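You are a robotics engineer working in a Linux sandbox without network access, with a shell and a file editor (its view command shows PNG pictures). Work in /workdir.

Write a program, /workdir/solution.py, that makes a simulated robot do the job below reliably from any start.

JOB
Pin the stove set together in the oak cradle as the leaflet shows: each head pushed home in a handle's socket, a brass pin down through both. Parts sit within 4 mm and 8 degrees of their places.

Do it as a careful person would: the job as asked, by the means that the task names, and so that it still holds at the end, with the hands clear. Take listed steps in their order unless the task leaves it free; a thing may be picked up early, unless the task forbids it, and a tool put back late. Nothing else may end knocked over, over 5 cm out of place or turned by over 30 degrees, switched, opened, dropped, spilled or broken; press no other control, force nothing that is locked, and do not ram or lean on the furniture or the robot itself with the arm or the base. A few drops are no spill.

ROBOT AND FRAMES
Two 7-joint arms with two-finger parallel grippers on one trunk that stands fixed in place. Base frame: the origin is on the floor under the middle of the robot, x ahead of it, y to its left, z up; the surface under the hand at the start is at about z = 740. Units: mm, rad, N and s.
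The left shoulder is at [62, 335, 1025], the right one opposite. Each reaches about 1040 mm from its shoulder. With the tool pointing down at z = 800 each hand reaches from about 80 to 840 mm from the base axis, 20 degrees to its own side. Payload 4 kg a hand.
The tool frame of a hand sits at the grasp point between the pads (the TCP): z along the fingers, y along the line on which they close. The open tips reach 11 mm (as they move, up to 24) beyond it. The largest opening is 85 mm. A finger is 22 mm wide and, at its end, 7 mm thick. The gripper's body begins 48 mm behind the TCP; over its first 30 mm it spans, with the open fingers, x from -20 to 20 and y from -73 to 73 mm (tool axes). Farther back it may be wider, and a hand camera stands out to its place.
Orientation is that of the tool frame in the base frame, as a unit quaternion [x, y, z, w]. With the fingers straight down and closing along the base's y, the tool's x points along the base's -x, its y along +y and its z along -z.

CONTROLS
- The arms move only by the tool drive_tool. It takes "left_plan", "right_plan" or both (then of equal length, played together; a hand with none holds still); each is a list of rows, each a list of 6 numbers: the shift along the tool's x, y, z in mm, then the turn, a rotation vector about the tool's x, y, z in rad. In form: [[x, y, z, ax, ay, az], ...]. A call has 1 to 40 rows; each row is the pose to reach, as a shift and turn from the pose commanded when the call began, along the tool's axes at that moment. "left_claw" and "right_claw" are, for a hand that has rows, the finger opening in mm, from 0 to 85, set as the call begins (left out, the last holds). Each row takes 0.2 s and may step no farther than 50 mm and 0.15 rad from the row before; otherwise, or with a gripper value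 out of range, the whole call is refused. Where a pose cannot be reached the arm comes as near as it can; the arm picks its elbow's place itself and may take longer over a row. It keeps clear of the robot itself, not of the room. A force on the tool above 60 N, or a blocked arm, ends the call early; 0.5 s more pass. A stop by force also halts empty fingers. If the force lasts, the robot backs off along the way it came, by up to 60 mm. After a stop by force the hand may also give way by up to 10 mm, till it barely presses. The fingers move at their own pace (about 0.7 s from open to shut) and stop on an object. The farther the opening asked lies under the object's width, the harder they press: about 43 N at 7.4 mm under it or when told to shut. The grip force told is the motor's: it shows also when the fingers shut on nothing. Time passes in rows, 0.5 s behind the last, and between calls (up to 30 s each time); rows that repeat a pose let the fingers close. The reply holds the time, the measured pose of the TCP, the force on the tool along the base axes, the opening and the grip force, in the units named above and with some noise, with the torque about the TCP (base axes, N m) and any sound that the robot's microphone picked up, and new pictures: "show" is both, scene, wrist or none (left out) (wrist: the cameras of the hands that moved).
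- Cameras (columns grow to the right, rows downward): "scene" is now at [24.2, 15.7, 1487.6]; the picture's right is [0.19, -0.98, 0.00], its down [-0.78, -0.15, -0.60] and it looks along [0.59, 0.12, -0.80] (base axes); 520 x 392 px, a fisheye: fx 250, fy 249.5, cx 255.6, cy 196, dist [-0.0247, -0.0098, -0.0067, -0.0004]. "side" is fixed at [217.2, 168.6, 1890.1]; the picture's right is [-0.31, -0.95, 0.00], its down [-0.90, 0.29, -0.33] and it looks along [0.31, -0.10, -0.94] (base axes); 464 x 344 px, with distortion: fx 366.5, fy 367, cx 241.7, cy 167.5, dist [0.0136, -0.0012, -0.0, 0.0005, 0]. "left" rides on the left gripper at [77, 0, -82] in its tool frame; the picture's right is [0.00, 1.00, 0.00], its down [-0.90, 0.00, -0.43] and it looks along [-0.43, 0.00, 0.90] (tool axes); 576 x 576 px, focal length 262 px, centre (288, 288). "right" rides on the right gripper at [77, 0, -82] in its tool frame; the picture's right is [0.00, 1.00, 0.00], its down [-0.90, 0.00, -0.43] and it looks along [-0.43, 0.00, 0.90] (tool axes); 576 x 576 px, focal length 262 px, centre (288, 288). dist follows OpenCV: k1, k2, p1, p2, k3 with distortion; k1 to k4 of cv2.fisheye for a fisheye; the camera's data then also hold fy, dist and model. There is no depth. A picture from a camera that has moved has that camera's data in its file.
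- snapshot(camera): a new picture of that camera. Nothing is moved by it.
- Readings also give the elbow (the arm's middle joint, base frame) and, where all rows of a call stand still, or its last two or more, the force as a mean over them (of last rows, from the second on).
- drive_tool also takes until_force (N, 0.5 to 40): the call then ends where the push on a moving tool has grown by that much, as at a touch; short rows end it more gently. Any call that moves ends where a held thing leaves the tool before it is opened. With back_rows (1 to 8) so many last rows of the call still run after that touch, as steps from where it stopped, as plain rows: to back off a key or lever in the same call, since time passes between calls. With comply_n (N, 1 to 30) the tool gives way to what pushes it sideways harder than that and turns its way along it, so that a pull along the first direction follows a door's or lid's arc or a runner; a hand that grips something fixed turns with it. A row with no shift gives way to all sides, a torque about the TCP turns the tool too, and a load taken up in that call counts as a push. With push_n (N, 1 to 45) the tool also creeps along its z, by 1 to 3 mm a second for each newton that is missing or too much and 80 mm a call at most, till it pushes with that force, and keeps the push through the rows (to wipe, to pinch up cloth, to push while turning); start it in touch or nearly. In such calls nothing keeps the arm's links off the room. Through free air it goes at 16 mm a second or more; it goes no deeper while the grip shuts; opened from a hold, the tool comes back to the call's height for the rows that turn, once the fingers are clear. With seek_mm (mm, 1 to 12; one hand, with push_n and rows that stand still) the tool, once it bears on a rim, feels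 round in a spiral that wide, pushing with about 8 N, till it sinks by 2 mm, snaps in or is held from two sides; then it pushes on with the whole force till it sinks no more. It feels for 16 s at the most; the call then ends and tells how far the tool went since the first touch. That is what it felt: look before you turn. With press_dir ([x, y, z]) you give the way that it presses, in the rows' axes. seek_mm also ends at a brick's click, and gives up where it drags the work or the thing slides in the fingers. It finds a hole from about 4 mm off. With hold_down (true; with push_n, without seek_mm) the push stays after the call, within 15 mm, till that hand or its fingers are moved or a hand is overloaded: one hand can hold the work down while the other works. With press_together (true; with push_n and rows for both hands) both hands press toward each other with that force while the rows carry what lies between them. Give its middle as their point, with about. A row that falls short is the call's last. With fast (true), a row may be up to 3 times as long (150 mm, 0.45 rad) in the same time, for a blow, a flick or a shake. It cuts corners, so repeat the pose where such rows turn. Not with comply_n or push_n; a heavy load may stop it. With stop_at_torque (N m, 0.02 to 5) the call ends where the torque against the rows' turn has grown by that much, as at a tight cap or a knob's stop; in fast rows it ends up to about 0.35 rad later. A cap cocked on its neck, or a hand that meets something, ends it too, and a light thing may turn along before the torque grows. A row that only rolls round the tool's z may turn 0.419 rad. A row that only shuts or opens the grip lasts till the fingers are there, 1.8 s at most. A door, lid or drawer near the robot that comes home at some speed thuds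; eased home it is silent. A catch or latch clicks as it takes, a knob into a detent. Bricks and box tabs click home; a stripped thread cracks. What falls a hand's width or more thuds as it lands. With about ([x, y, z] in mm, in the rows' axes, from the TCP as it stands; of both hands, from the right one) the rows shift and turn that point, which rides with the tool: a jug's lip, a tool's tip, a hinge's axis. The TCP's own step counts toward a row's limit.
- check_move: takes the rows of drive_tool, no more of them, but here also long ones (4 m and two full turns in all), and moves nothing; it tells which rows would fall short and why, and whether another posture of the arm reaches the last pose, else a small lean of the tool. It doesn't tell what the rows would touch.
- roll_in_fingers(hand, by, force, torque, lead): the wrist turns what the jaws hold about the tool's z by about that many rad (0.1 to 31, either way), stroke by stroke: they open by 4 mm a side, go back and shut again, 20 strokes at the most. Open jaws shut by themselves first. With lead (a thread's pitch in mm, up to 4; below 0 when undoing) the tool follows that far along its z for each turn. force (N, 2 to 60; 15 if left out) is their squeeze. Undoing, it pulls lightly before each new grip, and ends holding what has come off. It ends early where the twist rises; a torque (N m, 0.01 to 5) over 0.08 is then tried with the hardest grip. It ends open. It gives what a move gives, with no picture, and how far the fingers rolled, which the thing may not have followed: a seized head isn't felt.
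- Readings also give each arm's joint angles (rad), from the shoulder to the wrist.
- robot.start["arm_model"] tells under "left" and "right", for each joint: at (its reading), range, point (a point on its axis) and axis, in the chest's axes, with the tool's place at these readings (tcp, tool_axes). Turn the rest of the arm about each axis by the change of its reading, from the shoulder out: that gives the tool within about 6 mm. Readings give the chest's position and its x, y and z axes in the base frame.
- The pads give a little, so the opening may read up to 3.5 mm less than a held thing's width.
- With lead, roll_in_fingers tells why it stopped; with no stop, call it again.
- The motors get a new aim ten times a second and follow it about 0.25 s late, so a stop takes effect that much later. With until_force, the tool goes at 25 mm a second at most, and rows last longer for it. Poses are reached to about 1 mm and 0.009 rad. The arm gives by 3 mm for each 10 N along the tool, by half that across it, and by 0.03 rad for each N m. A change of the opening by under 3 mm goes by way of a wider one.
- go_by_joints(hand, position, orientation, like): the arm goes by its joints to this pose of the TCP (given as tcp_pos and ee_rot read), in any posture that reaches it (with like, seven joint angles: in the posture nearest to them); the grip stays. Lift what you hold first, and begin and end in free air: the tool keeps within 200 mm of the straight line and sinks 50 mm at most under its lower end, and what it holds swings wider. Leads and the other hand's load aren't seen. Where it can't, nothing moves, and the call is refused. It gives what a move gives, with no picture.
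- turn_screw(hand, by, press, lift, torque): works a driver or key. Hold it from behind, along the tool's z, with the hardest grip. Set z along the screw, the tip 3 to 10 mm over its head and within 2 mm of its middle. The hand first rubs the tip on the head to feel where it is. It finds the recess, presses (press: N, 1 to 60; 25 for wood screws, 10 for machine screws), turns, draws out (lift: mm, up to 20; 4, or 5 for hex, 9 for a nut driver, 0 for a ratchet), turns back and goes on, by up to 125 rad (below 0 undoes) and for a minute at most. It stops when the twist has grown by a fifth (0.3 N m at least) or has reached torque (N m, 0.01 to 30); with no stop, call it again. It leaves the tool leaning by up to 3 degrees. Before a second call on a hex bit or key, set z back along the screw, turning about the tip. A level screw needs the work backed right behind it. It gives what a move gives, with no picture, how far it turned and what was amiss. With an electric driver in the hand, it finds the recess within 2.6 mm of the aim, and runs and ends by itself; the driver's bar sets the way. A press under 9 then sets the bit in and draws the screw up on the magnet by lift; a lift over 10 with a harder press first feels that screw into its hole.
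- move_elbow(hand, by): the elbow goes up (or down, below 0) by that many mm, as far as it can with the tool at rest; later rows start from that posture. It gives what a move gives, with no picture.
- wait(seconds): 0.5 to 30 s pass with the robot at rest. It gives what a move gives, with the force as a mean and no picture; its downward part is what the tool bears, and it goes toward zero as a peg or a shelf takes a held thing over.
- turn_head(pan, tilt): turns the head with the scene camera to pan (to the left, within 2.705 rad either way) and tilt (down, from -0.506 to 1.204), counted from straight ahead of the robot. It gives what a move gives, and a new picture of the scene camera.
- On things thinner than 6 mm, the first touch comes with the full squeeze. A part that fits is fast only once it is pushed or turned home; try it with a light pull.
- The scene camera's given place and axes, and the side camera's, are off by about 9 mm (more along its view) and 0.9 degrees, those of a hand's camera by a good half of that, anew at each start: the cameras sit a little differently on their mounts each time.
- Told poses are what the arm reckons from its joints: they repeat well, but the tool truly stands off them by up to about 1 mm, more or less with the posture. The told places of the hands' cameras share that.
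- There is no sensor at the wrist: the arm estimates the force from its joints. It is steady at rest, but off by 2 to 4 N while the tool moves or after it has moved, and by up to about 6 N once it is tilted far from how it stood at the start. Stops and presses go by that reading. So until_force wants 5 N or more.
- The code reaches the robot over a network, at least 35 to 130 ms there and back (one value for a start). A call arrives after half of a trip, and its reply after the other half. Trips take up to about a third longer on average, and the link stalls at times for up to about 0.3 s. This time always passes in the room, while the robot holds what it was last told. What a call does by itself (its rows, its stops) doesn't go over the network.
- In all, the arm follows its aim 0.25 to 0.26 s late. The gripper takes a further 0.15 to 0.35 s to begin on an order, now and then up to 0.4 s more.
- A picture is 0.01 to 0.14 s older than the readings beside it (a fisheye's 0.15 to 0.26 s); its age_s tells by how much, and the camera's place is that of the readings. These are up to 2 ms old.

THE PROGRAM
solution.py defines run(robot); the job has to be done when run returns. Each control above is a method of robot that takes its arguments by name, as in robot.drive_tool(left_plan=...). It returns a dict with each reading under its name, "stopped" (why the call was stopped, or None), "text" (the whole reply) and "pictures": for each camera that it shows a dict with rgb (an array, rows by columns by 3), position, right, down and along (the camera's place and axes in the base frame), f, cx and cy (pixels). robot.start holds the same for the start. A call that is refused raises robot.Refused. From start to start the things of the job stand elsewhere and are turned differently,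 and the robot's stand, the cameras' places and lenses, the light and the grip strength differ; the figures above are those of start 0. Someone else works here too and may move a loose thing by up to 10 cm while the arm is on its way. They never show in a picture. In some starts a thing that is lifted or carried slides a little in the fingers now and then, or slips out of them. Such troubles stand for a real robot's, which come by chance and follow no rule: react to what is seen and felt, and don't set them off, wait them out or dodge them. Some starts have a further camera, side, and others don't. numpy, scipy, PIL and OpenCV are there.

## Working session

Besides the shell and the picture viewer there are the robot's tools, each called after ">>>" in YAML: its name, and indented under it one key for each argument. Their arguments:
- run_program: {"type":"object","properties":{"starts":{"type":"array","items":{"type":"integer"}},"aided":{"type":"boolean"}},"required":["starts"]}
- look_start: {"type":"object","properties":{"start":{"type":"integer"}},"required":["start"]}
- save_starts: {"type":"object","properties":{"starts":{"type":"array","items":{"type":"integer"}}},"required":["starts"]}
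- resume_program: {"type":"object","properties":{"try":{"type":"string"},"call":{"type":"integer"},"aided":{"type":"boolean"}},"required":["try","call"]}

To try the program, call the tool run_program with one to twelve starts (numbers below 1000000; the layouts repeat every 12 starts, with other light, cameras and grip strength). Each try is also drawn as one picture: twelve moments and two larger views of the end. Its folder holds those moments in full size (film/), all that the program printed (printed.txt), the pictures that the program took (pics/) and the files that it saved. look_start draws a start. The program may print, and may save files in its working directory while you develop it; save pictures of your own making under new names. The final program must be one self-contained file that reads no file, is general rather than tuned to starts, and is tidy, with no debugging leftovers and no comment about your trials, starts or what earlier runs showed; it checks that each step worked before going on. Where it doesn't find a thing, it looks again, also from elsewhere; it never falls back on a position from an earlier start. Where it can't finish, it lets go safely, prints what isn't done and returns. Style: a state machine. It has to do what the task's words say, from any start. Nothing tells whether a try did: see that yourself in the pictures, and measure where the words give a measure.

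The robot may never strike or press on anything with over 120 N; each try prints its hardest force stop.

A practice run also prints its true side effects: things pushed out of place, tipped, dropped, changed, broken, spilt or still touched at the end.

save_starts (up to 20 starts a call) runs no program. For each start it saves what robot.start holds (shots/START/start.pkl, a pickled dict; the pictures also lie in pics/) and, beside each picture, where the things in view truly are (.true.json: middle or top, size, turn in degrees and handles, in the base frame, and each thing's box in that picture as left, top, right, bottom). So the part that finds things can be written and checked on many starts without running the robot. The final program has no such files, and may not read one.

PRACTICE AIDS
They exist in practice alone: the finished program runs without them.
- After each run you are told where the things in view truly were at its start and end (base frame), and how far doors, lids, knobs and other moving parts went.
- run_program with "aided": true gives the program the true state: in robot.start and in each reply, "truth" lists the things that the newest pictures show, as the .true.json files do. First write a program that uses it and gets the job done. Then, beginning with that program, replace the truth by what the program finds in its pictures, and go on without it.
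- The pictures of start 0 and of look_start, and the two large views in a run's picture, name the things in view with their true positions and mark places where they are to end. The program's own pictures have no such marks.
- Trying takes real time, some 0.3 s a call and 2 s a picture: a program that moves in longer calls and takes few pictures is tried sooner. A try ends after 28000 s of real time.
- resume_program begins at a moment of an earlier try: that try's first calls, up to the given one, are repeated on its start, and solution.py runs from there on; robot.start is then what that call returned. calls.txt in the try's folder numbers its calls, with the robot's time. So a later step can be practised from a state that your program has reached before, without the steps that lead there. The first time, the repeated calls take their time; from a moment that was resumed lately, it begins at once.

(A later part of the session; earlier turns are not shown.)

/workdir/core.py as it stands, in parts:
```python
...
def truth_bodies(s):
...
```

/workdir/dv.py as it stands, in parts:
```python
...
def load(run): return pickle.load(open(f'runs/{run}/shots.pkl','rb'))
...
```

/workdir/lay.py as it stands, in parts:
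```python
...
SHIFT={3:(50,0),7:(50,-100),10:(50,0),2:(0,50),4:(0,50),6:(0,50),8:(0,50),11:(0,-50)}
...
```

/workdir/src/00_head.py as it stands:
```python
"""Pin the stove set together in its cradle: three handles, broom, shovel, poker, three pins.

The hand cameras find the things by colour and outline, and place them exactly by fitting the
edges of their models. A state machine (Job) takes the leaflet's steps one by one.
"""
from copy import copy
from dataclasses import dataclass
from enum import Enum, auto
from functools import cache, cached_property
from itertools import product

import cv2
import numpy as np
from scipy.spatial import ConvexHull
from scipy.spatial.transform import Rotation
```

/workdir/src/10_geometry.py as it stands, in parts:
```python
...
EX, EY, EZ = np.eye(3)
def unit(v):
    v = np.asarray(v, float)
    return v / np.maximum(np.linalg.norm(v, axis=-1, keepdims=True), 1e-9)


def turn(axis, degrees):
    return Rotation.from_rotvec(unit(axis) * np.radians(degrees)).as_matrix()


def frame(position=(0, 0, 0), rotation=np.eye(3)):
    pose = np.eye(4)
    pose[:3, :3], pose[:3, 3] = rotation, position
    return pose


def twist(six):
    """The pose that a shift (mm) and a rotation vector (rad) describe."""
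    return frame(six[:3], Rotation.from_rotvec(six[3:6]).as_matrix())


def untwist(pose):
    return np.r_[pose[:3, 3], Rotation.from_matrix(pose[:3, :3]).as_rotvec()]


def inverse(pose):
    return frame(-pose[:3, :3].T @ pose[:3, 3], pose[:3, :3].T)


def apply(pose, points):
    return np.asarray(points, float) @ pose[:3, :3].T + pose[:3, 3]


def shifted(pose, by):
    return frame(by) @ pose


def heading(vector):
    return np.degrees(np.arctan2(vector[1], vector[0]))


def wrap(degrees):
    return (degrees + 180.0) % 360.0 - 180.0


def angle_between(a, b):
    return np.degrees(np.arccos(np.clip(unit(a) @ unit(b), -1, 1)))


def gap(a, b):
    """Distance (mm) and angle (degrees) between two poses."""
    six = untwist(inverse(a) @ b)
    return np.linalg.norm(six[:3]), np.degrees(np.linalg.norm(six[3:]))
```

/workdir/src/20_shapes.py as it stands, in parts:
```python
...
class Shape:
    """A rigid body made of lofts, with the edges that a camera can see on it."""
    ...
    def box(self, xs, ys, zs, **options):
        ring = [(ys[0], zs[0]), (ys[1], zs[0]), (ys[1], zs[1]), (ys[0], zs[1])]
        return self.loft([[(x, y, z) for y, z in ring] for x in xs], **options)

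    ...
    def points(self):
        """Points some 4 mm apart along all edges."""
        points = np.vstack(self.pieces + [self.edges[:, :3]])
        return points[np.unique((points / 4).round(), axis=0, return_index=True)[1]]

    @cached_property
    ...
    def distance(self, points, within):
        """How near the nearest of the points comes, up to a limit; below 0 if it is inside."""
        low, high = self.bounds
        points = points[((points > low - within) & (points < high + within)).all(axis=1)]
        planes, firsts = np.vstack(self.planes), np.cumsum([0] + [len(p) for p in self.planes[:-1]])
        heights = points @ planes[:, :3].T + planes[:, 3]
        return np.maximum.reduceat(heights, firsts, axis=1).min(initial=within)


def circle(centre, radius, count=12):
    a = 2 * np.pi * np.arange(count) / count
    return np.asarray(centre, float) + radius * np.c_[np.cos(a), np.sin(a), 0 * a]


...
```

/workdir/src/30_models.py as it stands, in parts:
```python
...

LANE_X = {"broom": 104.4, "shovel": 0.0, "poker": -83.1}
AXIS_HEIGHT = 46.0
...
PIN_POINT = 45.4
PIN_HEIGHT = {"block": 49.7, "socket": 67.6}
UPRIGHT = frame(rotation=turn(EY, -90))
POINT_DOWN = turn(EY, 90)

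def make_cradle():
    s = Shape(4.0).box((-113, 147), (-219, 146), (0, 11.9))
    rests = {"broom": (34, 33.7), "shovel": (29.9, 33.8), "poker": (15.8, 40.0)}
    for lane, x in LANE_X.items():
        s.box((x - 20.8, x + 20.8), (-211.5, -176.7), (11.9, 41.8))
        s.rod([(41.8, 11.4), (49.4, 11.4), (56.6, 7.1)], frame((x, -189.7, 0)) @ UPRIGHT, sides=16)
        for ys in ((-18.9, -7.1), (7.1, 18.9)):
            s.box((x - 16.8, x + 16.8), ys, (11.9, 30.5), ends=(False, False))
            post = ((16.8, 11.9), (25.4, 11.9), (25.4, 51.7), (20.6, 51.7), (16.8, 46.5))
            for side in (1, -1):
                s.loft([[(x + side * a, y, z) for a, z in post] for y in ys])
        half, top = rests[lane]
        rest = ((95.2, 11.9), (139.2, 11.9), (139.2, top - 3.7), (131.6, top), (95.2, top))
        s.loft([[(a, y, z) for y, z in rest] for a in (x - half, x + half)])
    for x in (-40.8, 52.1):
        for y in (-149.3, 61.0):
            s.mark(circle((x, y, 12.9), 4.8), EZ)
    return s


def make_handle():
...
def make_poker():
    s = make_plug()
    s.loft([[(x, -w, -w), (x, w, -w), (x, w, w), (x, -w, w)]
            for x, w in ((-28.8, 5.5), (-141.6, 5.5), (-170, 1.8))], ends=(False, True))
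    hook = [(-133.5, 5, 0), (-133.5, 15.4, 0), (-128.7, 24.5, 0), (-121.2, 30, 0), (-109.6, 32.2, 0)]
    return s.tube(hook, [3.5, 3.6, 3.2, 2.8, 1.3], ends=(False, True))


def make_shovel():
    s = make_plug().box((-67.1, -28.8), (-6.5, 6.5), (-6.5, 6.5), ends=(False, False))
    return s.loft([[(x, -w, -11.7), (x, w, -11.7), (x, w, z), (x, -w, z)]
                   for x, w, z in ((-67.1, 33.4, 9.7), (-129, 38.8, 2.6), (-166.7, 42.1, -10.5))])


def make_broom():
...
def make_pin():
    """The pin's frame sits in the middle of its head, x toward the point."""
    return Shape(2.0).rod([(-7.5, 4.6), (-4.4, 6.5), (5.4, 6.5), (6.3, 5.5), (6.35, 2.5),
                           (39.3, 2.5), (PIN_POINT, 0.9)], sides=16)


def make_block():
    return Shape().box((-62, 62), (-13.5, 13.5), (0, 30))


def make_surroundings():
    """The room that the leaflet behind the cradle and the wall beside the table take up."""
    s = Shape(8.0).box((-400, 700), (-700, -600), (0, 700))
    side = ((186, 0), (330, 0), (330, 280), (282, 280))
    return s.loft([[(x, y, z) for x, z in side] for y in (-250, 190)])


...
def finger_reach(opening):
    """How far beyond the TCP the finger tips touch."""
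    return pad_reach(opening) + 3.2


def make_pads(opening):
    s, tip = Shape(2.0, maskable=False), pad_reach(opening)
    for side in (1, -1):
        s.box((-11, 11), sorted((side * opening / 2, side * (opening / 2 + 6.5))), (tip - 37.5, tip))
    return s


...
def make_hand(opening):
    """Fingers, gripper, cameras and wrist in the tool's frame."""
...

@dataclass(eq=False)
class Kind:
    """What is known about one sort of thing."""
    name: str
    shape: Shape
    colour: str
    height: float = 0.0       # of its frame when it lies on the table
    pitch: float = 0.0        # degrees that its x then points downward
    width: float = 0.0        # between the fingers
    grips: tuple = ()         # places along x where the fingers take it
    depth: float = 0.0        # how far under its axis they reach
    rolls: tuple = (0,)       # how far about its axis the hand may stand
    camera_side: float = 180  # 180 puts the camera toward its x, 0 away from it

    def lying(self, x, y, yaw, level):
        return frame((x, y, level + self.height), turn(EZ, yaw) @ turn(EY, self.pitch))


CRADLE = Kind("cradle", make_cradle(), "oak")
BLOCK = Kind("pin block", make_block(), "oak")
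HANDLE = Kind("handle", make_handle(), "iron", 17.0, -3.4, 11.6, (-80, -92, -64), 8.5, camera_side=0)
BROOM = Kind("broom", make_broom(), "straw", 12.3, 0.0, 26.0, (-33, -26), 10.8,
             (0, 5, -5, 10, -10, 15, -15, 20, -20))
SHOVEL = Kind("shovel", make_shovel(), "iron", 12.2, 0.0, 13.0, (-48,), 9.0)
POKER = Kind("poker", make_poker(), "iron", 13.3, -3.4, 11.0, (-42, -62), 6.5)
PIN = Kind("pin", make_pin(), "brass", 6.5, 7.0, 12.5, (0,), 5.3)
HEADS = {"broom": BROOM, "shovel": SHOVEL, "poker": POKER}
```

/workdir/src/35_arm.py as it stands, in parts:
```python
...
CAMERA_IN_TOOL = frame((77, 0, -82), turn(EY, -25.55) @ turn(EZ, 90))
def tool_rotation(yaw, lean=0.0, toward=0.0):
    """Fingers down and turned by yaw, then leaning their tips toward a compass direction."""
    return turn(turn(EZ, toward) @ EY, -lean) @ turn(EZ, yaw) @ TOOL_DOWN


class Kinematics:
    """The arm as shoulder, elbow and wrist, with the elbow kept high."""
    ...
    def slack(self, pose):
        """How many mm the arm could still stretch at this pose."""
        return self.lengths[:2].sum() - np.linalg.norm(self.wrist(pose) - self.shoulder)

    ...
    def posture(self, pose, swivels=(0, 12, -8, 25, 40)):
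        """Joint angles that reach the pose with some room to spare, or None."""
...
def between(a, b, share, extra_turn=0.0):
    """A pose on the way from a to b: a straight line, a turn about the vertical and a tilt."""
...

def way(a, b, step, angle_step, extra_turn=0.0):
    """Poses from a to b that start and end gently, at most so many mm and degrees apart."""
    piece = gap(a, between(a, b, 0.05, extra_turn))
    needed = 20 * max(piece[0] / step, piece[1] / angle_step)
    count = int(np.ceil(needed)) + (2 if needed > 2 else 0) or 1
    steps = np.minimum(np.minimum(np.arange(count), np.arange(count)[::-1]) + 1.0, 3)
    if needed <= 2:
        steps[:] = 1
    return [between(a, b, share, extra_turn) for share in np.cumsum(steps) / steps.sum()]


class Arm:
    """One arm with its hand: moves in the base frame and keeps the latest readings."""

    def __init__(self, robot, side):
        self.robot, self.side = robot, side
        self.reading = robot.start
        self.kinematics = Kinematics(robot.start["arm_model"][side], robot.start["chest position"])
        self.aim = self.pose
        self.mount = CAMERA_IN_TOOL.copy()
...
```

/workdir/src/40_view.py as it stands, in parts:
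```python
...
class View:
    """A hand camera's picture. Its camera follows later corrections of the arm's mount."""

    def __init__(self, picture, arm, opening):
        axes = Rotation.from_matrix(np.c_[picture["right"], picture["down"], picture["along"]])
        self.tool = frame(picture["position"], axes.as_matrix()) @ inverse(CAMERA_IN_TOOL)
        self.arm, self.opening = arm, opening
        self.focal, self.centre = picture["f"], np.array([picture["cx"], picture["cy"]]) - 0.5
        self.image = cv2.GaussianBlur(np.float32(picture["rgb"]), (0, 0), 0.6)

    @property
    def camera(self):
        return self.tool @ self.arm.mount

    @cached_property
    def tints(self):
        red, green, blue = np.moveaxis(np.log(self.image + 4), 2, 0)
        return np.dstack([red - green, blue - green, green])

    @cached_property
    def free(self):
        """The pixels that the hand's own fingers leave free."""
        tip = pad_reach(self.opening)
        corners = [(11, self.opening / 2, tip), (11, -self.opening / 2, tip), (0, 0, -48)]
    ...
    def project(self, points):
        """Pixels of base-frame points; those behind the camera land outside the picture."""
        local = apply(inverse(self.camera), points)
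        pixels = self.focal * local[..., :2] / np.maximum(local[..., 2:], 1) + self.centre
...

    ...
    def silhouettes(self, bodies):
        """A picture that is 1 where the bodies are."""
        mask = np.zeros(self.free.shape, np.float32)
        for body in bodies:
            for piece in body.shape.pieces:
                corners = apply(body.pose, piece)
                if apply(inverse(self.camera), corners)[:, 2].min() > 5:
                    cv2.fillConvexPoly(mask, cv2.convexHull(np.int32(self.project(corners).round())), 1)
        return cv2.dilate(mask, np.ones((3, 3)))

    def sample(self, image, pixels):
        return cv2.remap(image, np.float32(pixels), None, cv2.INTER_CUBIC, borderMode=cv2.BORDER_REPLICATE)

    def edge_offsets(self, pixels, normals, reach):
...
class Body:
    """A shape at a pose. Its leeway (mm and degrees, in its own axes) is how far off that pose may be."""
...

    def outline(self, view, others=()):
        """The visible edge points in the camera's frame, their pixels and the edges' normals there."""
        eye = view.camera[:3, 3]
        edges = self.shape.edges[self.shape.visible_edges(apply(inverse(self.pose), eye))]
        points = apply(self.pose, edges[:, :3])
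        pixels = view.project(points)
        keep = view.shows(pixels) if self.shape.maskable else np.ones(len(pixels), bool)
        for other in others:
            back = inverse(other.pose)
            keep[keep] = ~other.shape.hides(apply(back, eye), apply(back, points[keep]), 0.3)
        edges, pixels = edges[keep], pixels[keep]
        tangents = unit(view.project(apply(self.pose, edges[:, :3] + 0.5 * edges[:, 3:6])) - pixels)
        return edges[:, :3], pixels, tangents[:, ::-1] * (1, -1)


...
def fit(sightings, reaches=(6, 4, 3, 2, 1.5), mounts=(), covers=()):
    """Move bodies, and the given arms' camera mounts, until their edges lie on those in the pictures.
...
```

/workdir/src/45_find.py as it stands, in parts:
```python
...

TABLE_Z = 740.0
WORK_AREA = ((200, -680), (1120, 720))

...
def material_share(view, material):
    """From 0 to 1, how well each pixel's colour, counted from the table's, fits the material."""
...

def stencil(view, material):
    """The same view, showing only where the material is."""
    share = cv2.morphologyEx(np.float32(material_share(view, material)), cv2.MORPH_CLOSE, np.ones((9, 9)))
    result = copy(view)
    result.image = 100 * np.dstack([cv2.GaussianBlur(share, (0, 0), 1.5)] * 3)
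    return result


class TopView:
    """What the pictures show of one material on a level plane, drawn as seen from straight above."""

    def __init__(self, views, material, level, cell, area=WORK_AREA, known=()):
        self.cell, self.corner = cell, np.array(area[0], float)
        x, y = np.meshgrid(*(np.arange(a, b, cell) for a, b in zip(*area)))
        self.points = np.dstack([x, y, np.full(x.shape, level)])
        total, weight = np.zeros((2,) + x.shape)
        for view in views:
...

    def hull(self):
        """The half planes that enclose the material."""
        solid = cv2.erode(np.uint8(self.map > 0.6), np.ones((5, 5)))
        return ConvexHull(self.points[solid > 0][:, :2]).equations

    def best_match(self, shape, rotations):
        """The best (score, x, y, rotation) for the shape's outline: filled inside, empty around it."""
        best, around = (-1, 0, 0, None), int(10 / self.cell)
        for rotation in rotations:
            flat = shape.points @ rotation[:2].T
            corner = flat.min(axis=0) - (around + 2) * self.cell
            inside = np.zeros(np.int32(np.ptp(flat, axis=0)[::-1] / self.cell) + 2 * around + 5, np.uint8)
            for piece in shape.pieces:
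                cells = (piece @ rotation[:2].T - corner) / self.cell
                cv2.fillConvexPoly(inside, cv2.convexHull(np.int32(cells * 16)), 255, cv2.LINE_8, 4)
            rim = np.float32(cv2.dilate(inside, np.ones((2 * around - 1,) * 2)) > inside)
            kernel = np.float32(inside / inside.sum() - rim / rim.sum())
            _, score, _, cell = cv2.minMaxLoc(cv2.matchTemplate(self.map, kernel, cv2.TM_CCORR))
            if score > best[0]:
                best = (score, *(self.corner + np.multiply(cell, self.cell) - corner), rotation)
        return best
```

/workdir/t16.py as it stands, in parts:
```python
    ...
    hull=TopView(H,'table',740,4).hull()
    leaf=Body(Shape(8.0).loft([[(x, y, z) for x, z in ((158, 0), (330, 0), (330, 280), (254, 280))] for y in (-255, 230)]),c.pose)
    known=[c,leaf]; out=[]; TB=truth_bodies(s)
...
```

View /workdir/v/a.png

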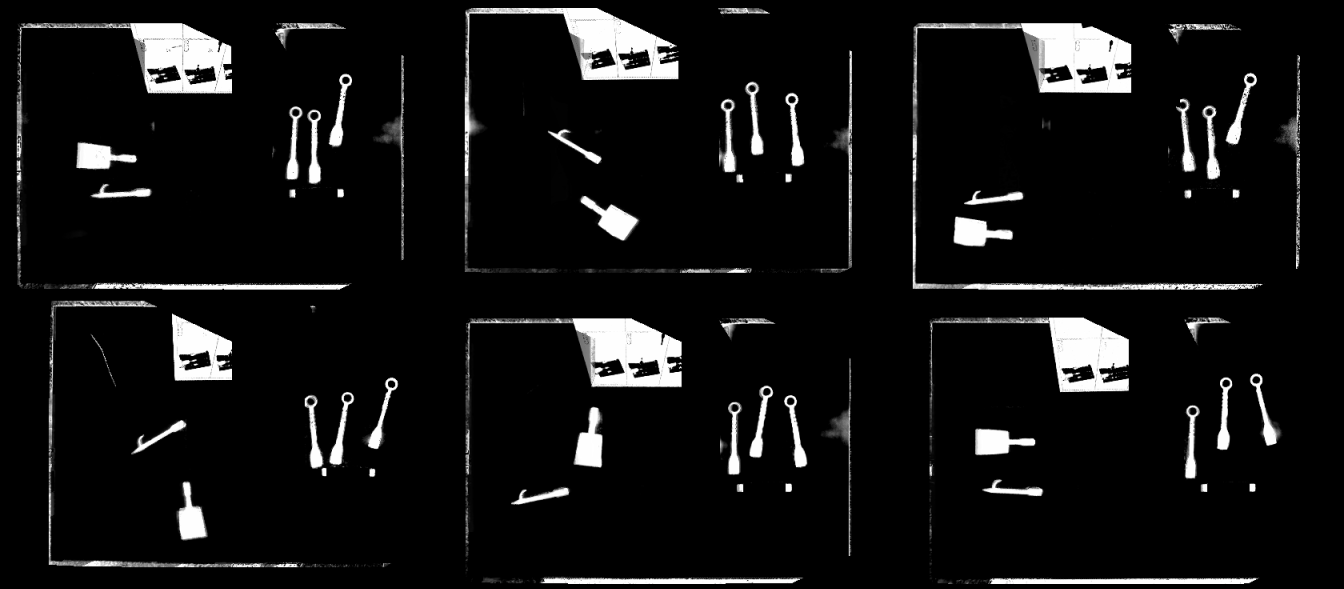

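```bash
cd /workdir && cp -r src src_v1 && python3 - <<'E'
def sub(p,a,b):
    s=open(p).read(); assert s.count(a)==1,(p,a,s.count(a)); open(p,'w').write(s.replace(a,b))
sub('src/00_head.py','from copy import copy\n','from collections import Counter\nfrom copy import copy\n')
sub('src/00_head.py','import product','import islice, product')
# shapes
sub('src/20_shapes.py','''def circle(centre''','''def clearance(shape, pose, bodies, within):
    """The gap between a shape at a pose and the nearest of the bodies, up to a limit."""
    nearest = within
    for body in bodies:
        relative = inverse(pose) @ body.pose
        nearest = min(nearest, shape.distance(apply(relative, body.shape.points), within),
                      body.shape.distance(apply(inverse(relative), shape.points), within))
    return nearest


def lowest(shape, pose):
    return apply(pose, shape.points)[:, 2].min()


def circle(centre''')
sub('src/20_shapes.py','''        points = points[((points > low - within) & (points < high + within)).all(axis=1)]
''','''        points = points[((points > low - within) & (points < high + within)).all(axis=1)]
        if not len(points):
            return within
''')
sub('src/20_shapes.py','.min(initial=within)','.min()')
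sub('src/20_shapes.py','''        points = np.vstack(self.pieces + [self.edges[:, :3]])
        return points[np.unique((points / 4).round(), axis=0, return_index=True)[1]]
''','''        points = np.vstack(self.pieces + [self.edges[:, :3]])
        return points[np.unique((points / 2).round(), axis=0, return_index=True)[1]]
''')
sub('src/20_shapes.py','Points some 4 mm apart along all edges.','The corners, and points along all edges.')
# models
sub('src/30_models.py','''((186, 0), (330, 0), (330, 280), (282, 280))''','''((160, 0), (330, 0), (330, 280), (256, 280))''')
sub('src/30_models.py','(-250, 190)','(-255, 230)')
s=open('src/30_models.py').read(); i=s.index('@dataclass(eq=False)')
s=s[:i]+'''@dataclass(eq=False)
class Kind:
    """What is known about one sort of thing."""
    name: str
    shape: Shape
    material: str
    height: float             # of its frame when it lies on the table
    pitch: float = 0.0        # degrees that its x then points downward
    width: float = 0.0        # between the fingers
    grips: tuple = ()         # places along x where the fingers take it, the best first
    depth: float = 0.0        # how far under its axis they reach
    rounded: bool = False     # a square shank rolls to suit the fingers, a round one does not
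    camera_side: float = 180  # 180 puts the hand's camera toward its x, 0 away from it
    side: str = "left"        # the arm that usually takes it

    def lying(self, x, y, yaw, level=TABLE_Z):
        return frame((x, y, level + self.height), turn(EZ, yaw) @ turn(EY, self.pitch))


CRADLE = Kind("cradle", make_cradle(), "oak", 0.0)
BLOCK = Kind("pin block", make_block(), "oak", 0.0)
HANDLE = Kind("handle", make_handle(), "iron", 17.0, -3.4, 11.6, (-80, -92, -64), 8.5, camera_side=0, side="right")
BROOM = Kind("broom head", make_broom(), "straw", 12.3, 0.0, 26.0, (-33, -37, -24), 10.8, rounded=True)
SHOVEL = Kind("shovel head", make_shovel(), "iron", 12.2, 0.0, 13.0, (-48,), 9.0)
POKER = Kind("poker head", make_poker(), "iron", 13.3, -3.4, 11.0, (-42, -62), 6.5)
PIN = Kind("pin", make_pin(), "brass", 6.5, 7.0, 12.5, (0,), 5.3, rounded=True, side="right")
HEADS = {"broom": BROOM, "shovel": SHOVEL, "poker": POKER}

# The leaflet's steps: what goes into which lane of the cradle.
STEPS = ([(HANDLE, lane) for lane in LANE_X] + [(HEADS[lane], lane) for lane in LANE_X]
         + [(PIN, lane) for lane in LANE_X])


'''
s=s.replace('LANE_X = {','TABLE_Z = 740.0\nLANE_X = {')
s=s.replace('''def make_block():''','''def make_block():''').replace('''PIN_HEIGHT = {''','''BLOCK_HOLES = (-44.2, 0.0, 44.2)
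PIN_HEIGHT = {''')
s=s.replace('''def make_cradle():
    s = Shape(4.0).box((-113, 147), (-219, 146), (0, 11.9))
''','''def make_plate(spacing):
    return Shape(spacing).box((-113, 147), (-219, 146), (0, 11.9))


def make_cradle():
    s = make_plate(4.0)
''')
open('src/30_models.py','w').write(s)
sub('src/45_find.py','TABLE_Z = 740.0\n','')
# view
sub('src/40_view.py','''        self.image = cv2.GaussianBlur(np.float32(picture["rgb"]), (0, 0), 0.6)
''','''        self.image = cv2.GaussianBlur(np.float32(picture["rgb"]), (0, 0), 0.6)
        self.free = self.beside_fingers()
''')
sub('src/40_view.py','''    @cached_property
    def free(self):''','''    def beside_fingers(self):''')
sub('src/40_view.py','''                corners = apply(body.pose, piece)
                if apply(inverse(self.camera), corners)[:, 2].min() > 5:
                    cv2.fillConvexPoly(mask, cv2.convexHull(np.int32(self.project(corners).round())), 1)
''','''                corners = apply(body.pose, piece)
                ahead = apply(inverse(self.camera), corners)[:, 2] - 10
                cuts = [a + (b - a) * p / (p - q) for a, p in zip(corners[ahead > 0], ahead[ahead > 0])
                        for b, q in zip(corners[ahead <= 0], ahead[ahead <= 0])]
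                if (ahead > 0).any():
                    pixels = self.project(np.vstack([corners[ahead > 0]] + cuts))
                    cv2.fillConvexPoly(mask, cv2.convexHull(np.int32(pixels.round())), 1)
''')
sub('src/40_view.py','''    def outline(self, view, others=()):''','''    @property
    def shown(self):
        return self.seen >= 20 and self.support >= 0.55

    def outline(self, view, others=()):''')
s=open('src/40_view.py').read()
s+='''def locate(body, views, leeway, covers=(), reaches=(6, 4, 3, 2, 1.5)):
    """A copy of the body where the pictures show it. A poor fit is tried again from other first guesses."""
    best = None
    for axis, sign in [(0, 0)] + list(product((0, 4, 2, 1, 5), (1, -1))):
        trial = Body(body.shape, body.pose, leeway)
        trial.pose = body.pose @ twist(sign * trial.leeway * (np.arange(6) == axis))
        fit([(trial, view) for view in views], reaches, covers=covers)
        if best is None or trial.support > best.support + 0.03:
            best = trial
        if best.support > 0.82:
            break
    return best


'''
open('src/40_view.py','w').write(s)
sub('src/45_find.py','''def stencil(view, material):
    """The same view, showing only where the material is."""
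    share = cv2.morphologyEx(np.float32(material_share(view, material)), cv2.MORPH_CLOSE, np.ones((9, 9)))
    result = copy(view)
    result.image = 100 * np.dstack([cv2.GaussianBlur(share, (0, 0), 1.5)] * 3)
    return result
''','''def stencil(view, material, known=(), holes=3):
    """The same view, showing only where the material is, with small holes filled and known things left out."""
    share = np.float32(material_share(view, material)) * (1 - view.silhouettes(known))
    share = cv2.morphologyEx(share, cv2.MORPH_CLOSE, np.ones((holes, holes)))
    result = copy(view)
    result.image = 100 * np.dstack([cv2.GaussianBlur(share, (0, 0), 1.5)] * 3)
    return result
''')
sub('src/45_find.py','''    def best_match(self, shape, rotations):
        """The best (score, x, y, rotation) for the shape's outline: filled inside, empty around it."""
        best, around = (-1, 0, 0, None), int(10 / self.cell)
        for rotation in rotations:
            flat = shape.points @ rotation[:2].T
''','''    def best_match(self, kind, yaws):
        """The best (score, x, y, yaw) for the outline of a lying thing: filled inside, empty around it."""
        best, around, shape = (-1, 0, 0, 0), int(10 / self.cell), kind.shape
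        for yaw in yaws:
            rotation = kind.lying(0, 0, yaw)[:3, :3]
            flat = shape.points @ rotation[:2].T
''')
sub('src/45_find.py','- corner), rotation)','- corner), yaw)')
sub('src/45_find.py','''    def hull(self):''','''    def clip(self, hull):
        self.map *= outside(hull, self.points) < 6

    def hull(self):''')
sub('src/45_find.py','''class TopView:''','''def outside(hull, points):
    """How far the points lie outside a level polygon that is given by half planes."""
    return (points[..., :2] @ hull[:, :2].T + hull[:, 2]).max(axis=-1)


class TopView:''')
# arm
s=open('src/35_arm.py').read(); i=s.index('class Arm:')
s=s[:i]+'''def backed(pose, distance):
    """A tool's pose, drawn back along its fingers."""
    return pose @ frame((0, 0, -distance))


class Arm:
    """One arm with its hand and camera: moves in the base frame and keeps the latest readings."""

    def __init__(self, robot, side):
        self.robot, self.side = robot, side
        self.reading = robot.start
        self.kinematics = Kinematics(robot.start["arm_model"][side], robot.start["chest position"])
        self.mount = CAMERA_IN_TOOL.copy()
        self.table_colour = None
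        self.home = frame(self.kinematics.shoulder + (320, 30, -25), tool_rotation(180))

    def read(self, name):
        return np.array(self.reading[f"{self.side}_{name}"], float)

    @property
    def pose(self):
        return frame(self.read("tcp_pos"), Rotation.from_quat(self.read("ee_rot")).as_matrix())

    @property
    def opening(self):
        return float(self.read("grip_width"))

    def reaches(self, pose, slack=12):
        steep = angle_between(pose[:3, 2], -EZ) < 62
        return steep and self.kinematics.slack(pose) >= slack and self.kinematics.posture(pose) is not None

    def look(self):
        return View(self.robot.snapshot(camera=self.side)["pictures"][self.side], self, self.opening)

    def follow(self, poses, **options):
        """Run through the poses; tells whether the hand got to their end."""
        while poses:
            turned = np.cumsum([gap(a, b)[1] for a, b in zip([self.pose] + poses, poses[:40])])
            count = int(np.sum(turned < 170))
            batch, poses = poses[:count], poses[count:]
            rows = [untwist(inverse(self.pose) @ pose).round(5).tolist() for pose in batch]
            self.reading = self.robot.drive_tool(**{f"{self.side}_plan": rows}, **options)
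            distance, angle = gap(self.pose, batch[-1])
            if self.reading["stopped"] or distance > 10 or angle > 4:
                return False
        return True

    def move(self, pose, step=35.0, **options):
        return self.follow(way(self.pose, pose, step, 7.0) + [pose], **options)

    def grip(self, opening):
        self.follow([self.pose] * 3, **{f"{self.side}_claw": float(opening)})

    def swing(self, pose):
        """Go by the joints; tells whether the hand got there."""
        try:
            self.reading = self.robot.go_by_joints(
                hand=self.side, position=pose[:3, 3].tolist(), like=self.kinematics.posture(pose).tolist(),
                orientation=Rotation.from_matrix(pose[:3, :3]).as_quat().tolist())
        except self.robot.Refused:
            return False
        return not self.reading["stopped"]


'''
s=s.replace('''def way(a, b, step, angle_step, extra_turn=0.0):''','''def way(a, b, step, angle_step):''').replace('''    piece = gap(a, between(a, b, 0.05, extra_turn))''','''    piece = gap(a, between(a, b, 0.05))''').replace('between(a, b, share, extra_turn) for','between(a, b, share) for')
open('src/35_arm.py','w').write(s)
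E
cat > src/50_scene.py <<'E'
# ---------------------------------------------------------------- the scene

# Leeways for model fits: mm along a thing's x, y and z, then degrees about them.
ON_TABLE = (6, 6, 1, 2, 1, 5)
ANYWHERE = (10, 10, 10, 20, 10, 8)
IN_FINGERS = (4, 1.5, 3, 3, 5, 1.5)
IN_SADDLES = (1.5, 1.2, 0.5, 1, 0.3, 0.5)
IN_HOLE = (3, 2.5, 2.5, 0, 1, 1)


class Part(Body):
    """A handle, head or pin."""

    def __init__(self, kind, pose):
        super().__init__(kind.shape, pose)
        self.kind = kind
        self.lane = None       # the lane in which it has been seen to sit

    @property
    def standing(self):
        return self.pose[2, 0] < -0.8

    @property
    def on_table(self):
        return self.pose[2, 3] < TABLE_Z + self.kind.height + 3 and lowest(self.shape, self.pose) > TABLE_Z - 4


def find_cradle(views):
    score, x, y, yaw = TopView(views, "oak", TABLE_Z + 12, 3).best_match(CRADLE, range(-40, 41, 2))
    return Body(CRADLE.shape, CRADLE.lying(x, y, yaw), (15, 15, 0.3, 0.02, 0.02, 4)) if score > 0.55 else None


def calibrate(cradle, views):
    """Correct the cradle's pose and the cameras' mounts: by its plate's outline, then by all its edges."""
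    arms = list(dict.fromkeys(view.arm for view in views))
    plate = copy(cradle)
    plate.shape = make_plate(8.0)
    fit([(plate, stencil(view, "oak", holes=9)) for view in views], (30, 20, 12, 8, 5), arms)
    cradle.pose = plate.pose
    for view in views:
        view.free = view.beside_fingers()
    sightings = [(cradle, view) for view in views]
    fit(sightings, (8, 6, 4, 3), arms)
    pads = [(Body(make_pads(view.opening), view.tool), view) for view in views]
    fit(sightings + pads, (6, 4, 3, 2, 1.5), arms)


class Scene:
    """Where everything is believed to be."""

    def __init__(self, cradle, views):
        self.cradle = cradle
        self.surroundings = Body(make_surroundings(), cradle.pose)
        self.table = TopView(views, "table", TABLE_Z, 4).hull()
        self.block = None
        self.parts = []

    def things(self, but=None):
        return [body for body in [self.cradle, self.block] + self.parts if body not in (None, but)]

    def obstacles(self, but=None):
        return self.things(but) + [self.surroundings]

    def seat(self, kind, lane):
        """The pose in which a part belongs. Heads and pins follow the handle that lies in the lane."""
        if kind is HANDLE:
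            return self.cradle.pose @ frame((LANE_X[lane], 0, AXIS_HEIGHT), turn(EZ, 90))
        socket = self.seated(HANDLE, lane).pose
        if kind is PIN:
            return socket @ frame((0, 0, PIN_HEIGHT["socket"] - AXIS_HEIGHT), turn(EZ, -90) @ POINT_DOWN)
        return socket @ frame(rotation=turn(EZ, 180))

    def seated(self, kind, lane):
        return next((part for part in self.parts if part.kind is kind and part.lane == lane), None)

    def loose(self, kind):
        return [part for part in self.parts if part.kind is kind and part.lane is None]

    def missing(self):
        """The kinds of the parts whose places aren't known, those with the plainest outline first."""
        lacking = Counter(kind for kind, _ in STEPS) - Counter(part.kind for part in self.parts)
        return [kind for kind in (BROOM, SHOVEL, HANDLE, POKER, PIN) for _ in range(lacking[kind])]

    def free_holes(self):
        """The poses in which a pin can stand in the block."""
        holes = [self.block.pose @ frame((x, 0, PIN_HEIGHT["block"]), POINT_DOWN) for x in BLOCK_HOLES if self.block]
        return [hole for hole in holes if all(gap(hole, pin.pose)[0] > 10 for pin in self.loose(PIN))]

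    def register(self, view):
        """Correct the view's pose, so that it shows the cradle where that is believed to be."""
        seen = Body(CRADLE.shape, self.cradle.pose, (3, 3, 2, 0.3, 0.3, 0.4))
        fit([(seen, view)], covers=self.parts)
        if seen.shown and seen.seen > 100:
            view.tool = self.cradle.pose @ inverse(seen.pose) @ view.tool

    def update(self, part, views, leeway):
        """Move the part to where the pictures show it; tells whether they do."""
        if part.kind is PIN:
            leeway = leeway[:3] + (0,) + leeway[4:]
        seen = locate(part, views, leeway, self.things(but=part))
        if seen.shown:
            part.pose = seen.pose
        return seen.shown

    def search(self, views, area=WORK_AREA):
        """Look for the block and all missing parts in the pictures."""
        if self.block is None:
            found = self.match(BLOCK, views, area, 0)
            self.block = found if found.shown else None
        for kind in self.missing():
            found = max(self.guesses(kind, views, area), key=lambda body: body.support * body.shown)
            if found.shown:
                self.parts.append(Part(kind, found.pose))

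    def guesses(self, kind, views, area):
        """Fits of one kind of part: standing in a hole, lying on the table, then lying on the cradle."""
        if kind is PIN:
            sockets = [self.seat(PIN, lane) for lane in LANE_X
                       if self.seated(HEADS[lane], lane) and not self.seated(PIN, lane)]
            for hole in self.free_holes() + sockets:
                found = locate(Body(PIN.shape, hole), views, IN_HOLE, self.things())
                yield found
                if found.support > 0.7:
                    return
        for level in (0, 12, 34):
            found = self.match(kind, views, area, level)
            yield found
            if found.support > 0.75:
                return

    def match(self, kind, views, area, level):
        """The best fit of a thing that lies about so many mm above the table."""
        known = [self.surroundings] + [body for body in self.things() if body.shape is not CRADLE.shape or not level]
        cell = 1.5 if kind is PIN else 2.5
        top = TopView(views, kind.material, TABLE_Z + level + max(kind.height, 6) + 24 * (kind is BLOCK), cell, area, known)
        top.clip(self.table)
        score, x, y, yaw = top.best_match(kind, range(0, 360, 10 if kind is PIN else 4))
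        body = Body(kind.shape, kind.lying(x, y, yaw, TABLE_Z + level))
        if score < 0.25:
            return body
        leeway = ANYWHERE if level else ON_TABLE
        if kind is PIN:
            leeway = leeway[:3] + (0,) + leeway[4:]
        if level:
            body = locate(body, [stencil(view, kind.material, known) for view in views], leeway, self.things(), (16, 12, 8, 5))
        return locate(body, views, leeway, self.things())


E
cat > src/60_plan.py <<'E'
# ---------------------------------------------------------------- planning

CARRY_HEIGHT = TABLE_Z + 85     # a carried part's lowest point; all things in the scene stay under it
TRAVEL_HEIGHT = TABLE_Z + 150   # the TCP's, when an arm goes by its joints
LOOK_OPENING = 70
RUN_UP = 43.0                   # how far in front of its seat a head is lined up
TAIL_UP = frame(rotation=turn(EY, 1.2))


@dataclass
class Grip:
    """A way to take a part; both poses are the tool's, in the part's frame."""
    cost: float
    opening: int
    take: np.ndarray    # with the fingers still open
    hold: np.ndarray    # once they have shut and turned the part to suit them


@dataclass
class Plan:
    arm: Arm
    part: Part
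    grip: Grip
    goal: np.ndarray    # the part's pose at the end
    lane: str = None    # None where it is only put down to be taken anew
    cost: float = 0.0


def lying_grip(kind, x, pitch, roll, swivel, play):
    """The fingers across a lying part: pitched toward its x, rolled about it and swivelled about its z."""
    opening = round((kind.width + 22 * np.sin(np.radians(abs(swivel)))) / np.cos(np.radians(swivel)) + play)
    level = turn(EY, -pitch) @ tool_rotation(kind.camera_side)
    rotation = turn(EX, roll) @ level
    corners = np.array([(a, b * (width / 2 + 7), finger_reach(width))
                        for a in (11, -11) for b in (1, -1) for width in (opening, kind.width)])
    back = (-kind.depth - (corners @ rotation.T)[:, 2].min()) / -rotation[2, 2]
    beyond = finger_reach(kind.width) - back
    cos, sin = np.cos(np.radians(pitch)), np.sin(np.radians(abs(pitch)))
    covered = 11 / cos + min(11 / cos, beyond / max(sin, 1e-6))
    if beyond * cos + 11 * sin < 3 or covered < 10:
        return None
    middle = frame((x, 0, 0))
    hand = backed(frame((np.sign(pitch) * (11 / cos - covered / 2), 0, 0), level), back)
    rolled = frame(rotation=turn(EX, roll)) @ hand
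    cost = (kind.grips.index(x) + abs(pitch) / 10 + abs(roll) / (5 if kind.rounded else 2)
            + abs(swivel) / 5 + 2 * (play < 12))
    return Grip(cost, opening, middle @ frame(rotation=turn(EZ, swivel)) @ rolled,
                middle @ (rolled if kind.rounded else hand))


@cache
def grips_for(kind, standing):
    """All ways to take a part, the easiest first."""
    if standing:
        grips = []
        for lean, spin in product((0, 8, 15, 22, 29, 36), range(0, 360, 30)):
            hand = frame(rotation=turn(EX, spin) @ turn(EY, lean - 90) @ tool_rotation(180))
            hand = backed(hand, finger_reach(kind.width) - 4.5 * np.cos(np.radians(lean)))
            grips.append(Grip(lean / 10, 30, hand, hand))
    else:
        pitches = (0, 20, -20, 40, 48, 55) if kind is PIN else (0, 5, -5, 10, -10, 16, -16, 24, -24, 32, -32, 40, -40, 48)
        rolls = (0, 5, -5, 10, -10, 15, -15, 20, -20)
        grips = [lying_grip(kind, *choice) for choice in product(kind.grips, pitches, rolls, (0, 20, -20, 35, -35), (18, 9))]
    return sorted((grip for grip in grips if grip), key=lambda grip: grip.cost)


def hover(pose):
    """Where the hand stands to look, before it goes in along its fingers."""
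    return backed(pose, max(65, (TABLE_Z + 100 - pose[2, 3]) / -pose[2, 2]))


def lifted(part, pose):
    return shifted(pose, EZ * max(CARRY_HEIGHT - lowest(part.shape, pose), 0))


def entry(part, goal, lane):
    """The pose over which a part is carried: its goal, or for a head the start of its run-up."""
    return goal @ frame((-RUN_UP, 0, 0)) @ TAIL_UP if lane and part.kind in HEADS.values() else goal


class Planner:
    """Finds grips and ways that the arms can reach and that touch nothing else."""

    def __init__(self, scene, arms):
        self.scene, self.arms = scene, arms

    def passes(self, arm, pose, opening, bodies, margin):
        """Whether the hand can go in to the pose along its fingers."""
        if not (arm.reaches(pose) and arm.reaches(hover(pose))):
            return False
        hand = make_hand(opening)
        return (lowest(hand, pose) > TABLE_Z - 1
                and all(clearance(hand, backed(pose, back), bodies, 5) >= margin for back in (0, 10, 25, 45))
                and clearance(make_hand(LOOK_OPENING), hover(pose), bodies, 5) >= 4)

    def can_take(self, arm, part, grip, margin=2.5):
        others = [body for body in self.scene.obstacles() if body.shape is not part.shape or gap(body.pose, part.pose)[0] > 0]
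        return (arm.reaches(lifted(part, part.pose) @ grip.hold)
                and self.passes(arm, part.pose @ grip.take, grip.opening, others + [part], margin))

    def can_put(self, arm, part, hold, goal, lane):
        others, start = self.scene.obstacles(but=part), entry(part, goal, lane)
        hand = make_hand(round(part.kind.width))
        return (all(arm.reaches(pose @ hold) for pose in (start, lifted(part, start)))
                and self.passes(arm, goal @ hold, release_opening(part.kind), others, 0.5)
                and clearance(hand, start @ hold, others, 5) >= 0.5)

    def route(self, arm, part, hold, start, end):
        """Tool poses that carry the part from over its start to over its end, or None."""
        start, end = lifted(part, start), lifted(part, end)
        hand, room = make_hand(round(part.kind.width)), [self.scene.surroundings]
        for bulge, extra_turn in product((0, 80, 160), (0, 360, -360)):
            middle = between(start, end, 0.5, extra_turn)
            middle = lifted(part, shifted(middle, bulge * unit((arm.kinematics.shoulder - middle[:3, 3]) * (1, 1, 0))))
            if abs(wrap(gap(start, middle)[1])) > 170:
                continue
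            poses = way(start, middle, 30, 6) + way(middle, end, 30, 6) if bulge or extra_turn else way(start, end, 30, 6)
            postures = [arm.kinematics.posture(pose @ hold) for pose in [start] + poses]
            if any(joints is None for joints in postures):
                continue
            if np.abs(np.diff(postures, axis=0)).max() > 0.7 or np.abs(postures)[:, 6].max() > 2.85:
                continue
            if all(min(clearance(hand, pose @ hold, room, 10), clearance(part.shape, pose, room, 10)) > 4 for pose in poses):
                return [pose @ hold for pose in poses]
        return None

    def goals(self, part, hold, lane):
        """(cost, pose) for a part's seat: a handle may go in rolled, a pin turned about itself."""
        seat = self.scene.seat(part.kind, lane)
        if part.kind is HANDLE:
            return [(abs(roll) / 4, seat @ frame(rotation=turn(EX, roll))) for roll in (0, -6, -12, -16, -20, 8)]
        if part.kind is PIN:
            facing = heading((seat @ hold)[:3, 0]) - heading(-self.scene.cradle.pose[:3, 0])
            return [(abs(spin) / 30, seat @ frame(rotation=turn(EX, facing + spin))) for spin in (0, 20, -10, 45, 90, -90)]
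        return [(0, seat)]

    def choices(self, part, limit=np.inf):
        """(cost, arm, grip) within reach, the easiest first."""
        choices = [(grip.cost + 3 * (arm.side != part.kind.side), arm, grip)
                   for grip in grips_for(part.kind, part.standing) if grip.cost <= limit
                   for arm in self.arms if arm.kinematics.slack(part.pose @ grip.take) >= 12]
        return sorted(choices, key=lambda choice: choice[0])

    def direct(self, part, lane, limit=12):
        """The easiest plan that takes the part straight to its seat."""
        best = None
        for cost, arm, grip in self.choices(part, limit):
            for extra, goal in self.goals(part, grip.hold, lane):
                total = cost + extra + part.standing * gap(part.pose, goal)[1] / 200
                if total >= (best.cost if best else limit) or not self.can_put(arm, part, grip.hold, goal, lane):
                    continue
                if not self.can_take(arm, part, grip):
                    break
                if self.route(arm, part, grip.hold, part.pose, entry(part, goal, lane)):
                    best = Plan(arm, part, grip, goal, lane, total)
            if best and cost >= best.cost:
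                break
        return best

    def spots(self, part):
        """Poses in which the part can be put down with room around it, the nearest first."""
        if part.kind is PIN and part.standing:
            yield from (hole @ frame(rotation=turn(EX, spin)) for hole in self.scene.free_holes() for spin in range(0, 360, 45))
        others = self.scene.obstacles(but=part)
        poses = [part.kind.lying(*spot) for spot in product(range(360, 860, 50), range(-480, 560, 50), range(0, 360, 45))]
        for pose in sorted(poses, key=lambda pose: np.dot(gap(part.pose, pose), (1, 0.7))):
            inside = outside(self.scene.table, apply(pose, part.shape.points)).max() < -20
            if inside and clearance(part.shape, pose, others, 35) >= 35:
                yield pose

    def staged(self, part, lane):
        """A plan that puts the part where it can be taken with an easier grip."""
        takes = list(islice(((arm, grip) for _, arm, grip in self.choices(part) if self.can_take(arm, part, grip)), 10))
        found = part.pose
        for spot in islice(self.spots(part), 400 if takes else 0):
            for arm, grip in takes:
                if self.can_put(arm, part, grip.hold, spot, None):
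                    part.pose = spot
                    onward = self.direct(part, lane, 6.5 if part.kind in (PIN, HANDLE) else 3)
                    part.pose = found
                    if not onward:
                        break
                    if self.route(arm, part, grip.hold, found, spot):
                        return Plan(arm, part, grip, spot)
        return None

    def plan(self, kind, lane):
        """The next move that brings a part of this kind toward the lane, or None."""
        parts = self.scene.loose(kind)
        strays = [part for part in parts if not part.on_table and not (part.standing and part.pose[2, 3] < TABLE_Z + 55)]
        for candidates in (strays, parts):
            plans = [plan for part in candidates if (plan := self.direct(part, lane))]
            if plans:
                return min(plans, key=lambda plan: plan.cost)
            for part in candidates:
                if plan := self.staged(part, lane):
                    return plan
        return None


def release_opening(kind):
    return round(kind.width + 10)


E
cat > t17.py <<'E'
from core import *
from lay import SHIFT
import time,sys
class RB: start=pickle.load(open('shots/0/start.pkl','rb'))
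def scene_for(s):
    dx,dy=SHIFT.get(s,(0,0)); sc=Scene.__new__(Scene); sc.cradle=Body(CRADLE.shape,frame((638.1+dx,88.9+dy,740))); sc.surroundings=Body(make_surroundings(),sc.cradle.pose)
    sc.table=ConvexHull([(270+dx,-520+dy),(1020+dx,-520+dy),(1020+dx,610+dy),(270+dx,610+dy)]).equations
    sc.block=Body(BLOCK.shape,frame((512.3+dx,-270+dy,740),turn(EZ,90))); sc.parts=[Part(b.kind,b.pose) for b in truth_bodies(s) if b.kind is not PIN]
    for h in sc.free_holes(): sc.parts.append(Part(PIN,h))
    return sc
def desc(p):
    g=p.grip; T=p.part.pose@g.take; D=p.goal@g.hold; z=g.hold[:3,2]
    return '%s%s c%.1f x%.0f p%.0f r%.0f sw%.0f o%d t%.0f/%.0f s%.0f/%.0f'%(p.arm.side[0],'' if p.lane else '*STAGE(%d,%d,%d)'%(*p.goal[:2,3],heading(p.goal[:3,0])),p.cost,(g.hold@frame((0,0,16)))[0,3],np.degrees(np.arcsin(z[0])),np.degrees(np.arctan2(z[1],-z[2])),gap(g.take,g.hold)[1],g.opening,angle_between(T[:3,2],-EZ),angle_between(D[:3,2],-EZ),p.arm.kinematics.slack(T),p.arm.kinematics.slack(D))
if __name__=='__main__':
  arms=[Arm(RB,'left'),Arm(RB,'right')]
  for s in range(12):
    sc=scene_for(s); P=Planner(sc,arms); print(s,len(sc.parts))
    for kind,lane in STEPS:
        for k in range(3):
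            t=time.time(); p=P.plan(kind,lane)
            if not p: print('   ',kind.name[:3],lane,'NONE %.1fs'%(time.time()-t)); break
            if kind in (HANDLE,BROOM,PIN) and lane=='broom' or p.cost>1 and kind is not PIN or time.time()-t>2: print('   ',kind.name[:3],lane,desc(p),'%.1fs'%(time.time()-t))
            p.part.pose=sc.seat(kind,lane) if p.lane else p.goal; p.part.lane=p.lane
            if p.lane: break
        if not p or not p.lane: q=sc.loose(kind)[0]; q.pose=sc.seat(kind,lane); q.lane=lane
E
OMP_NUM_THREADS=1 timeout 550 python3 t17.py
```

```text
0 9
    han broom r c2.5 x-80 p10 r0 sw0 o30 t13/12 s54/23 0.6s
    bro broom l c2.0 x-33 p0 r10 sw0 o44 t10/10 s27/70 0.5s
    pin broom l c3.8 x-3 p82 r-90 sw0 o30 t8/8 s41/46 1.4s
1 9
    han broom r c2.5 x-80 p10 r0 sw0 o30 t13/12 s47/23 0.2s
    bro broom NONE 62.9s
    pin broom l c3.8 x-3 p82 r-90 sw0 o30 t8/8 s41/46 1.4s
2 9
    han broom r c4.0 x-80 p0 r0 sw0 o30 t3/16 s98/22 0.2s
    bro broom l c2.0 x-33 p0 r10 sw0 o44 t10/10 s30/84 0.0s
    pin broom l c3.8 x-3 p82 r-90 sw0 o30 t8/8 s45/62 1.1s
3 9
    han broom r c5.0 x-80 p0 r0 sw0 o30 t3/20 s31/24 0.4s
    han poker r c3.5 x-80 p-10 r0 sw5 o30 t8/10 s130/56 0.4s
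    bro broom l c4.4 x-33 p24 r10 sw0 o44 t26/26 s20/48 0.1s
    pin broom l c4.5 x-4 p75 r-90 sw0 o30 t15/15 s35/37 0.6s
4 9
    han broom r c3.9 x-81 p24 r0 sw0 o30 t27/25 s73/33 0.2s
    bro broom l c1.6 x-33 p16 r0 sw0 o44 t16/16 s51/45 0.1s
    pin broom l c3.8 x-3 p82 r-90 sw0 o30 t8/8 s45/62 1.2s
5 9
    han broom r c2.5 x-80 p10 r0 sw0 o30 t13/12 s52/23 0.2s
    bro broom l c0.5 x-33 p5 r0 sw0 o44 t5/5 s41/24 0.1s
    pin broom l c3.8 x-3 p82 r-90 sw0 o30 t8/8 s41/46 1.5s
6 9
    han broom r c3.9 x-81 p24 r0 sw0 o30 t27/25 s61/33 0.2s
    bro broom l c2.4 x-33 p24 r0 sw0 o44 t24/24 s33/50 0.1s
    pin broom l c3.8 x-3 p82 r-90 sw0 o30 t8/8 s45/62 1.3s
7 9
    han broom r c3.0 x-80 p0 r0 sw0 o30 t3/12 s85/24 0.4s
    han poker r c2.4 x-79 p-24 r0 sw0 o30 t21/24 s227/72 0.2s
    bro broom NONE 4.9s
    pin broom NONE 4.8s
8 9
    han broom r c4.0 x-80 p0 r0 sw0 o30 t3/16 s44/22 0.4s
    han shovel r c2.0 x-80 p0 r0 sw0 o21 t3/0 s53/33 0.2s
    bro broom l*STAGE(510,520,89) c0.0 x-33 p-24 r0 sw0 o44 t24/24 s47/200 2.7s
    bro broom l c0.0 x-33 p0 r0 sw0 o44 t0/0 s256/30 0.1s
    pin broom l c3.8 x-3 p82 r-90 sw0 o30 t8/8 s45/62 1.2s
9 9
    han broom r c2.5 x-80 p10 r0 sw0 o30 t13/12 s44/23 0.2s
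    bro broom NONE 0.5s
    sho shovel NONE 5.0s
    pin broom l c3.8 x-3 p82 r-90 sw0 o30 t8/8 s41/46 1.5s
10 9
    han broom r c5.0 x-80 p0 r0 sw0 o30 t3/20 s55/24 0.3s
    bro broom l*STAGE(610,420,-45) c0.0 x-30 p40 r-10 sw0 o44 t41/41 s26/231 0.9s
    bro broom l c2.0 x-33 p0 r10 sw0 o44 t10/10 s241/23 0.1s
    pin broom l c4.5 x-4 p75 r-90 sw0 o30 t15/15 s35/37 0.7s
11 9
    han broom r c2.5 x-92 p0 r0 sw0 o30 t3/6 s29/25 1.0s
    han poker r c5.5 x-80 p10 r0 sw5 o21 t14/10 s66/182 1.3s
    bro broom l*STAGE(760,370,-135) c0.0 x-33 p-10 r-5 sw0 o44 t11/11 s38/30 1.0s
    bro broom l c1.0 x-33 p0 r5 sw0 o44 t5/5 s25/27 0.1s
    pin broom r c1.6 x-4 p75 r-120 sw0 o30 t15/15 s340/26 0.7s
```

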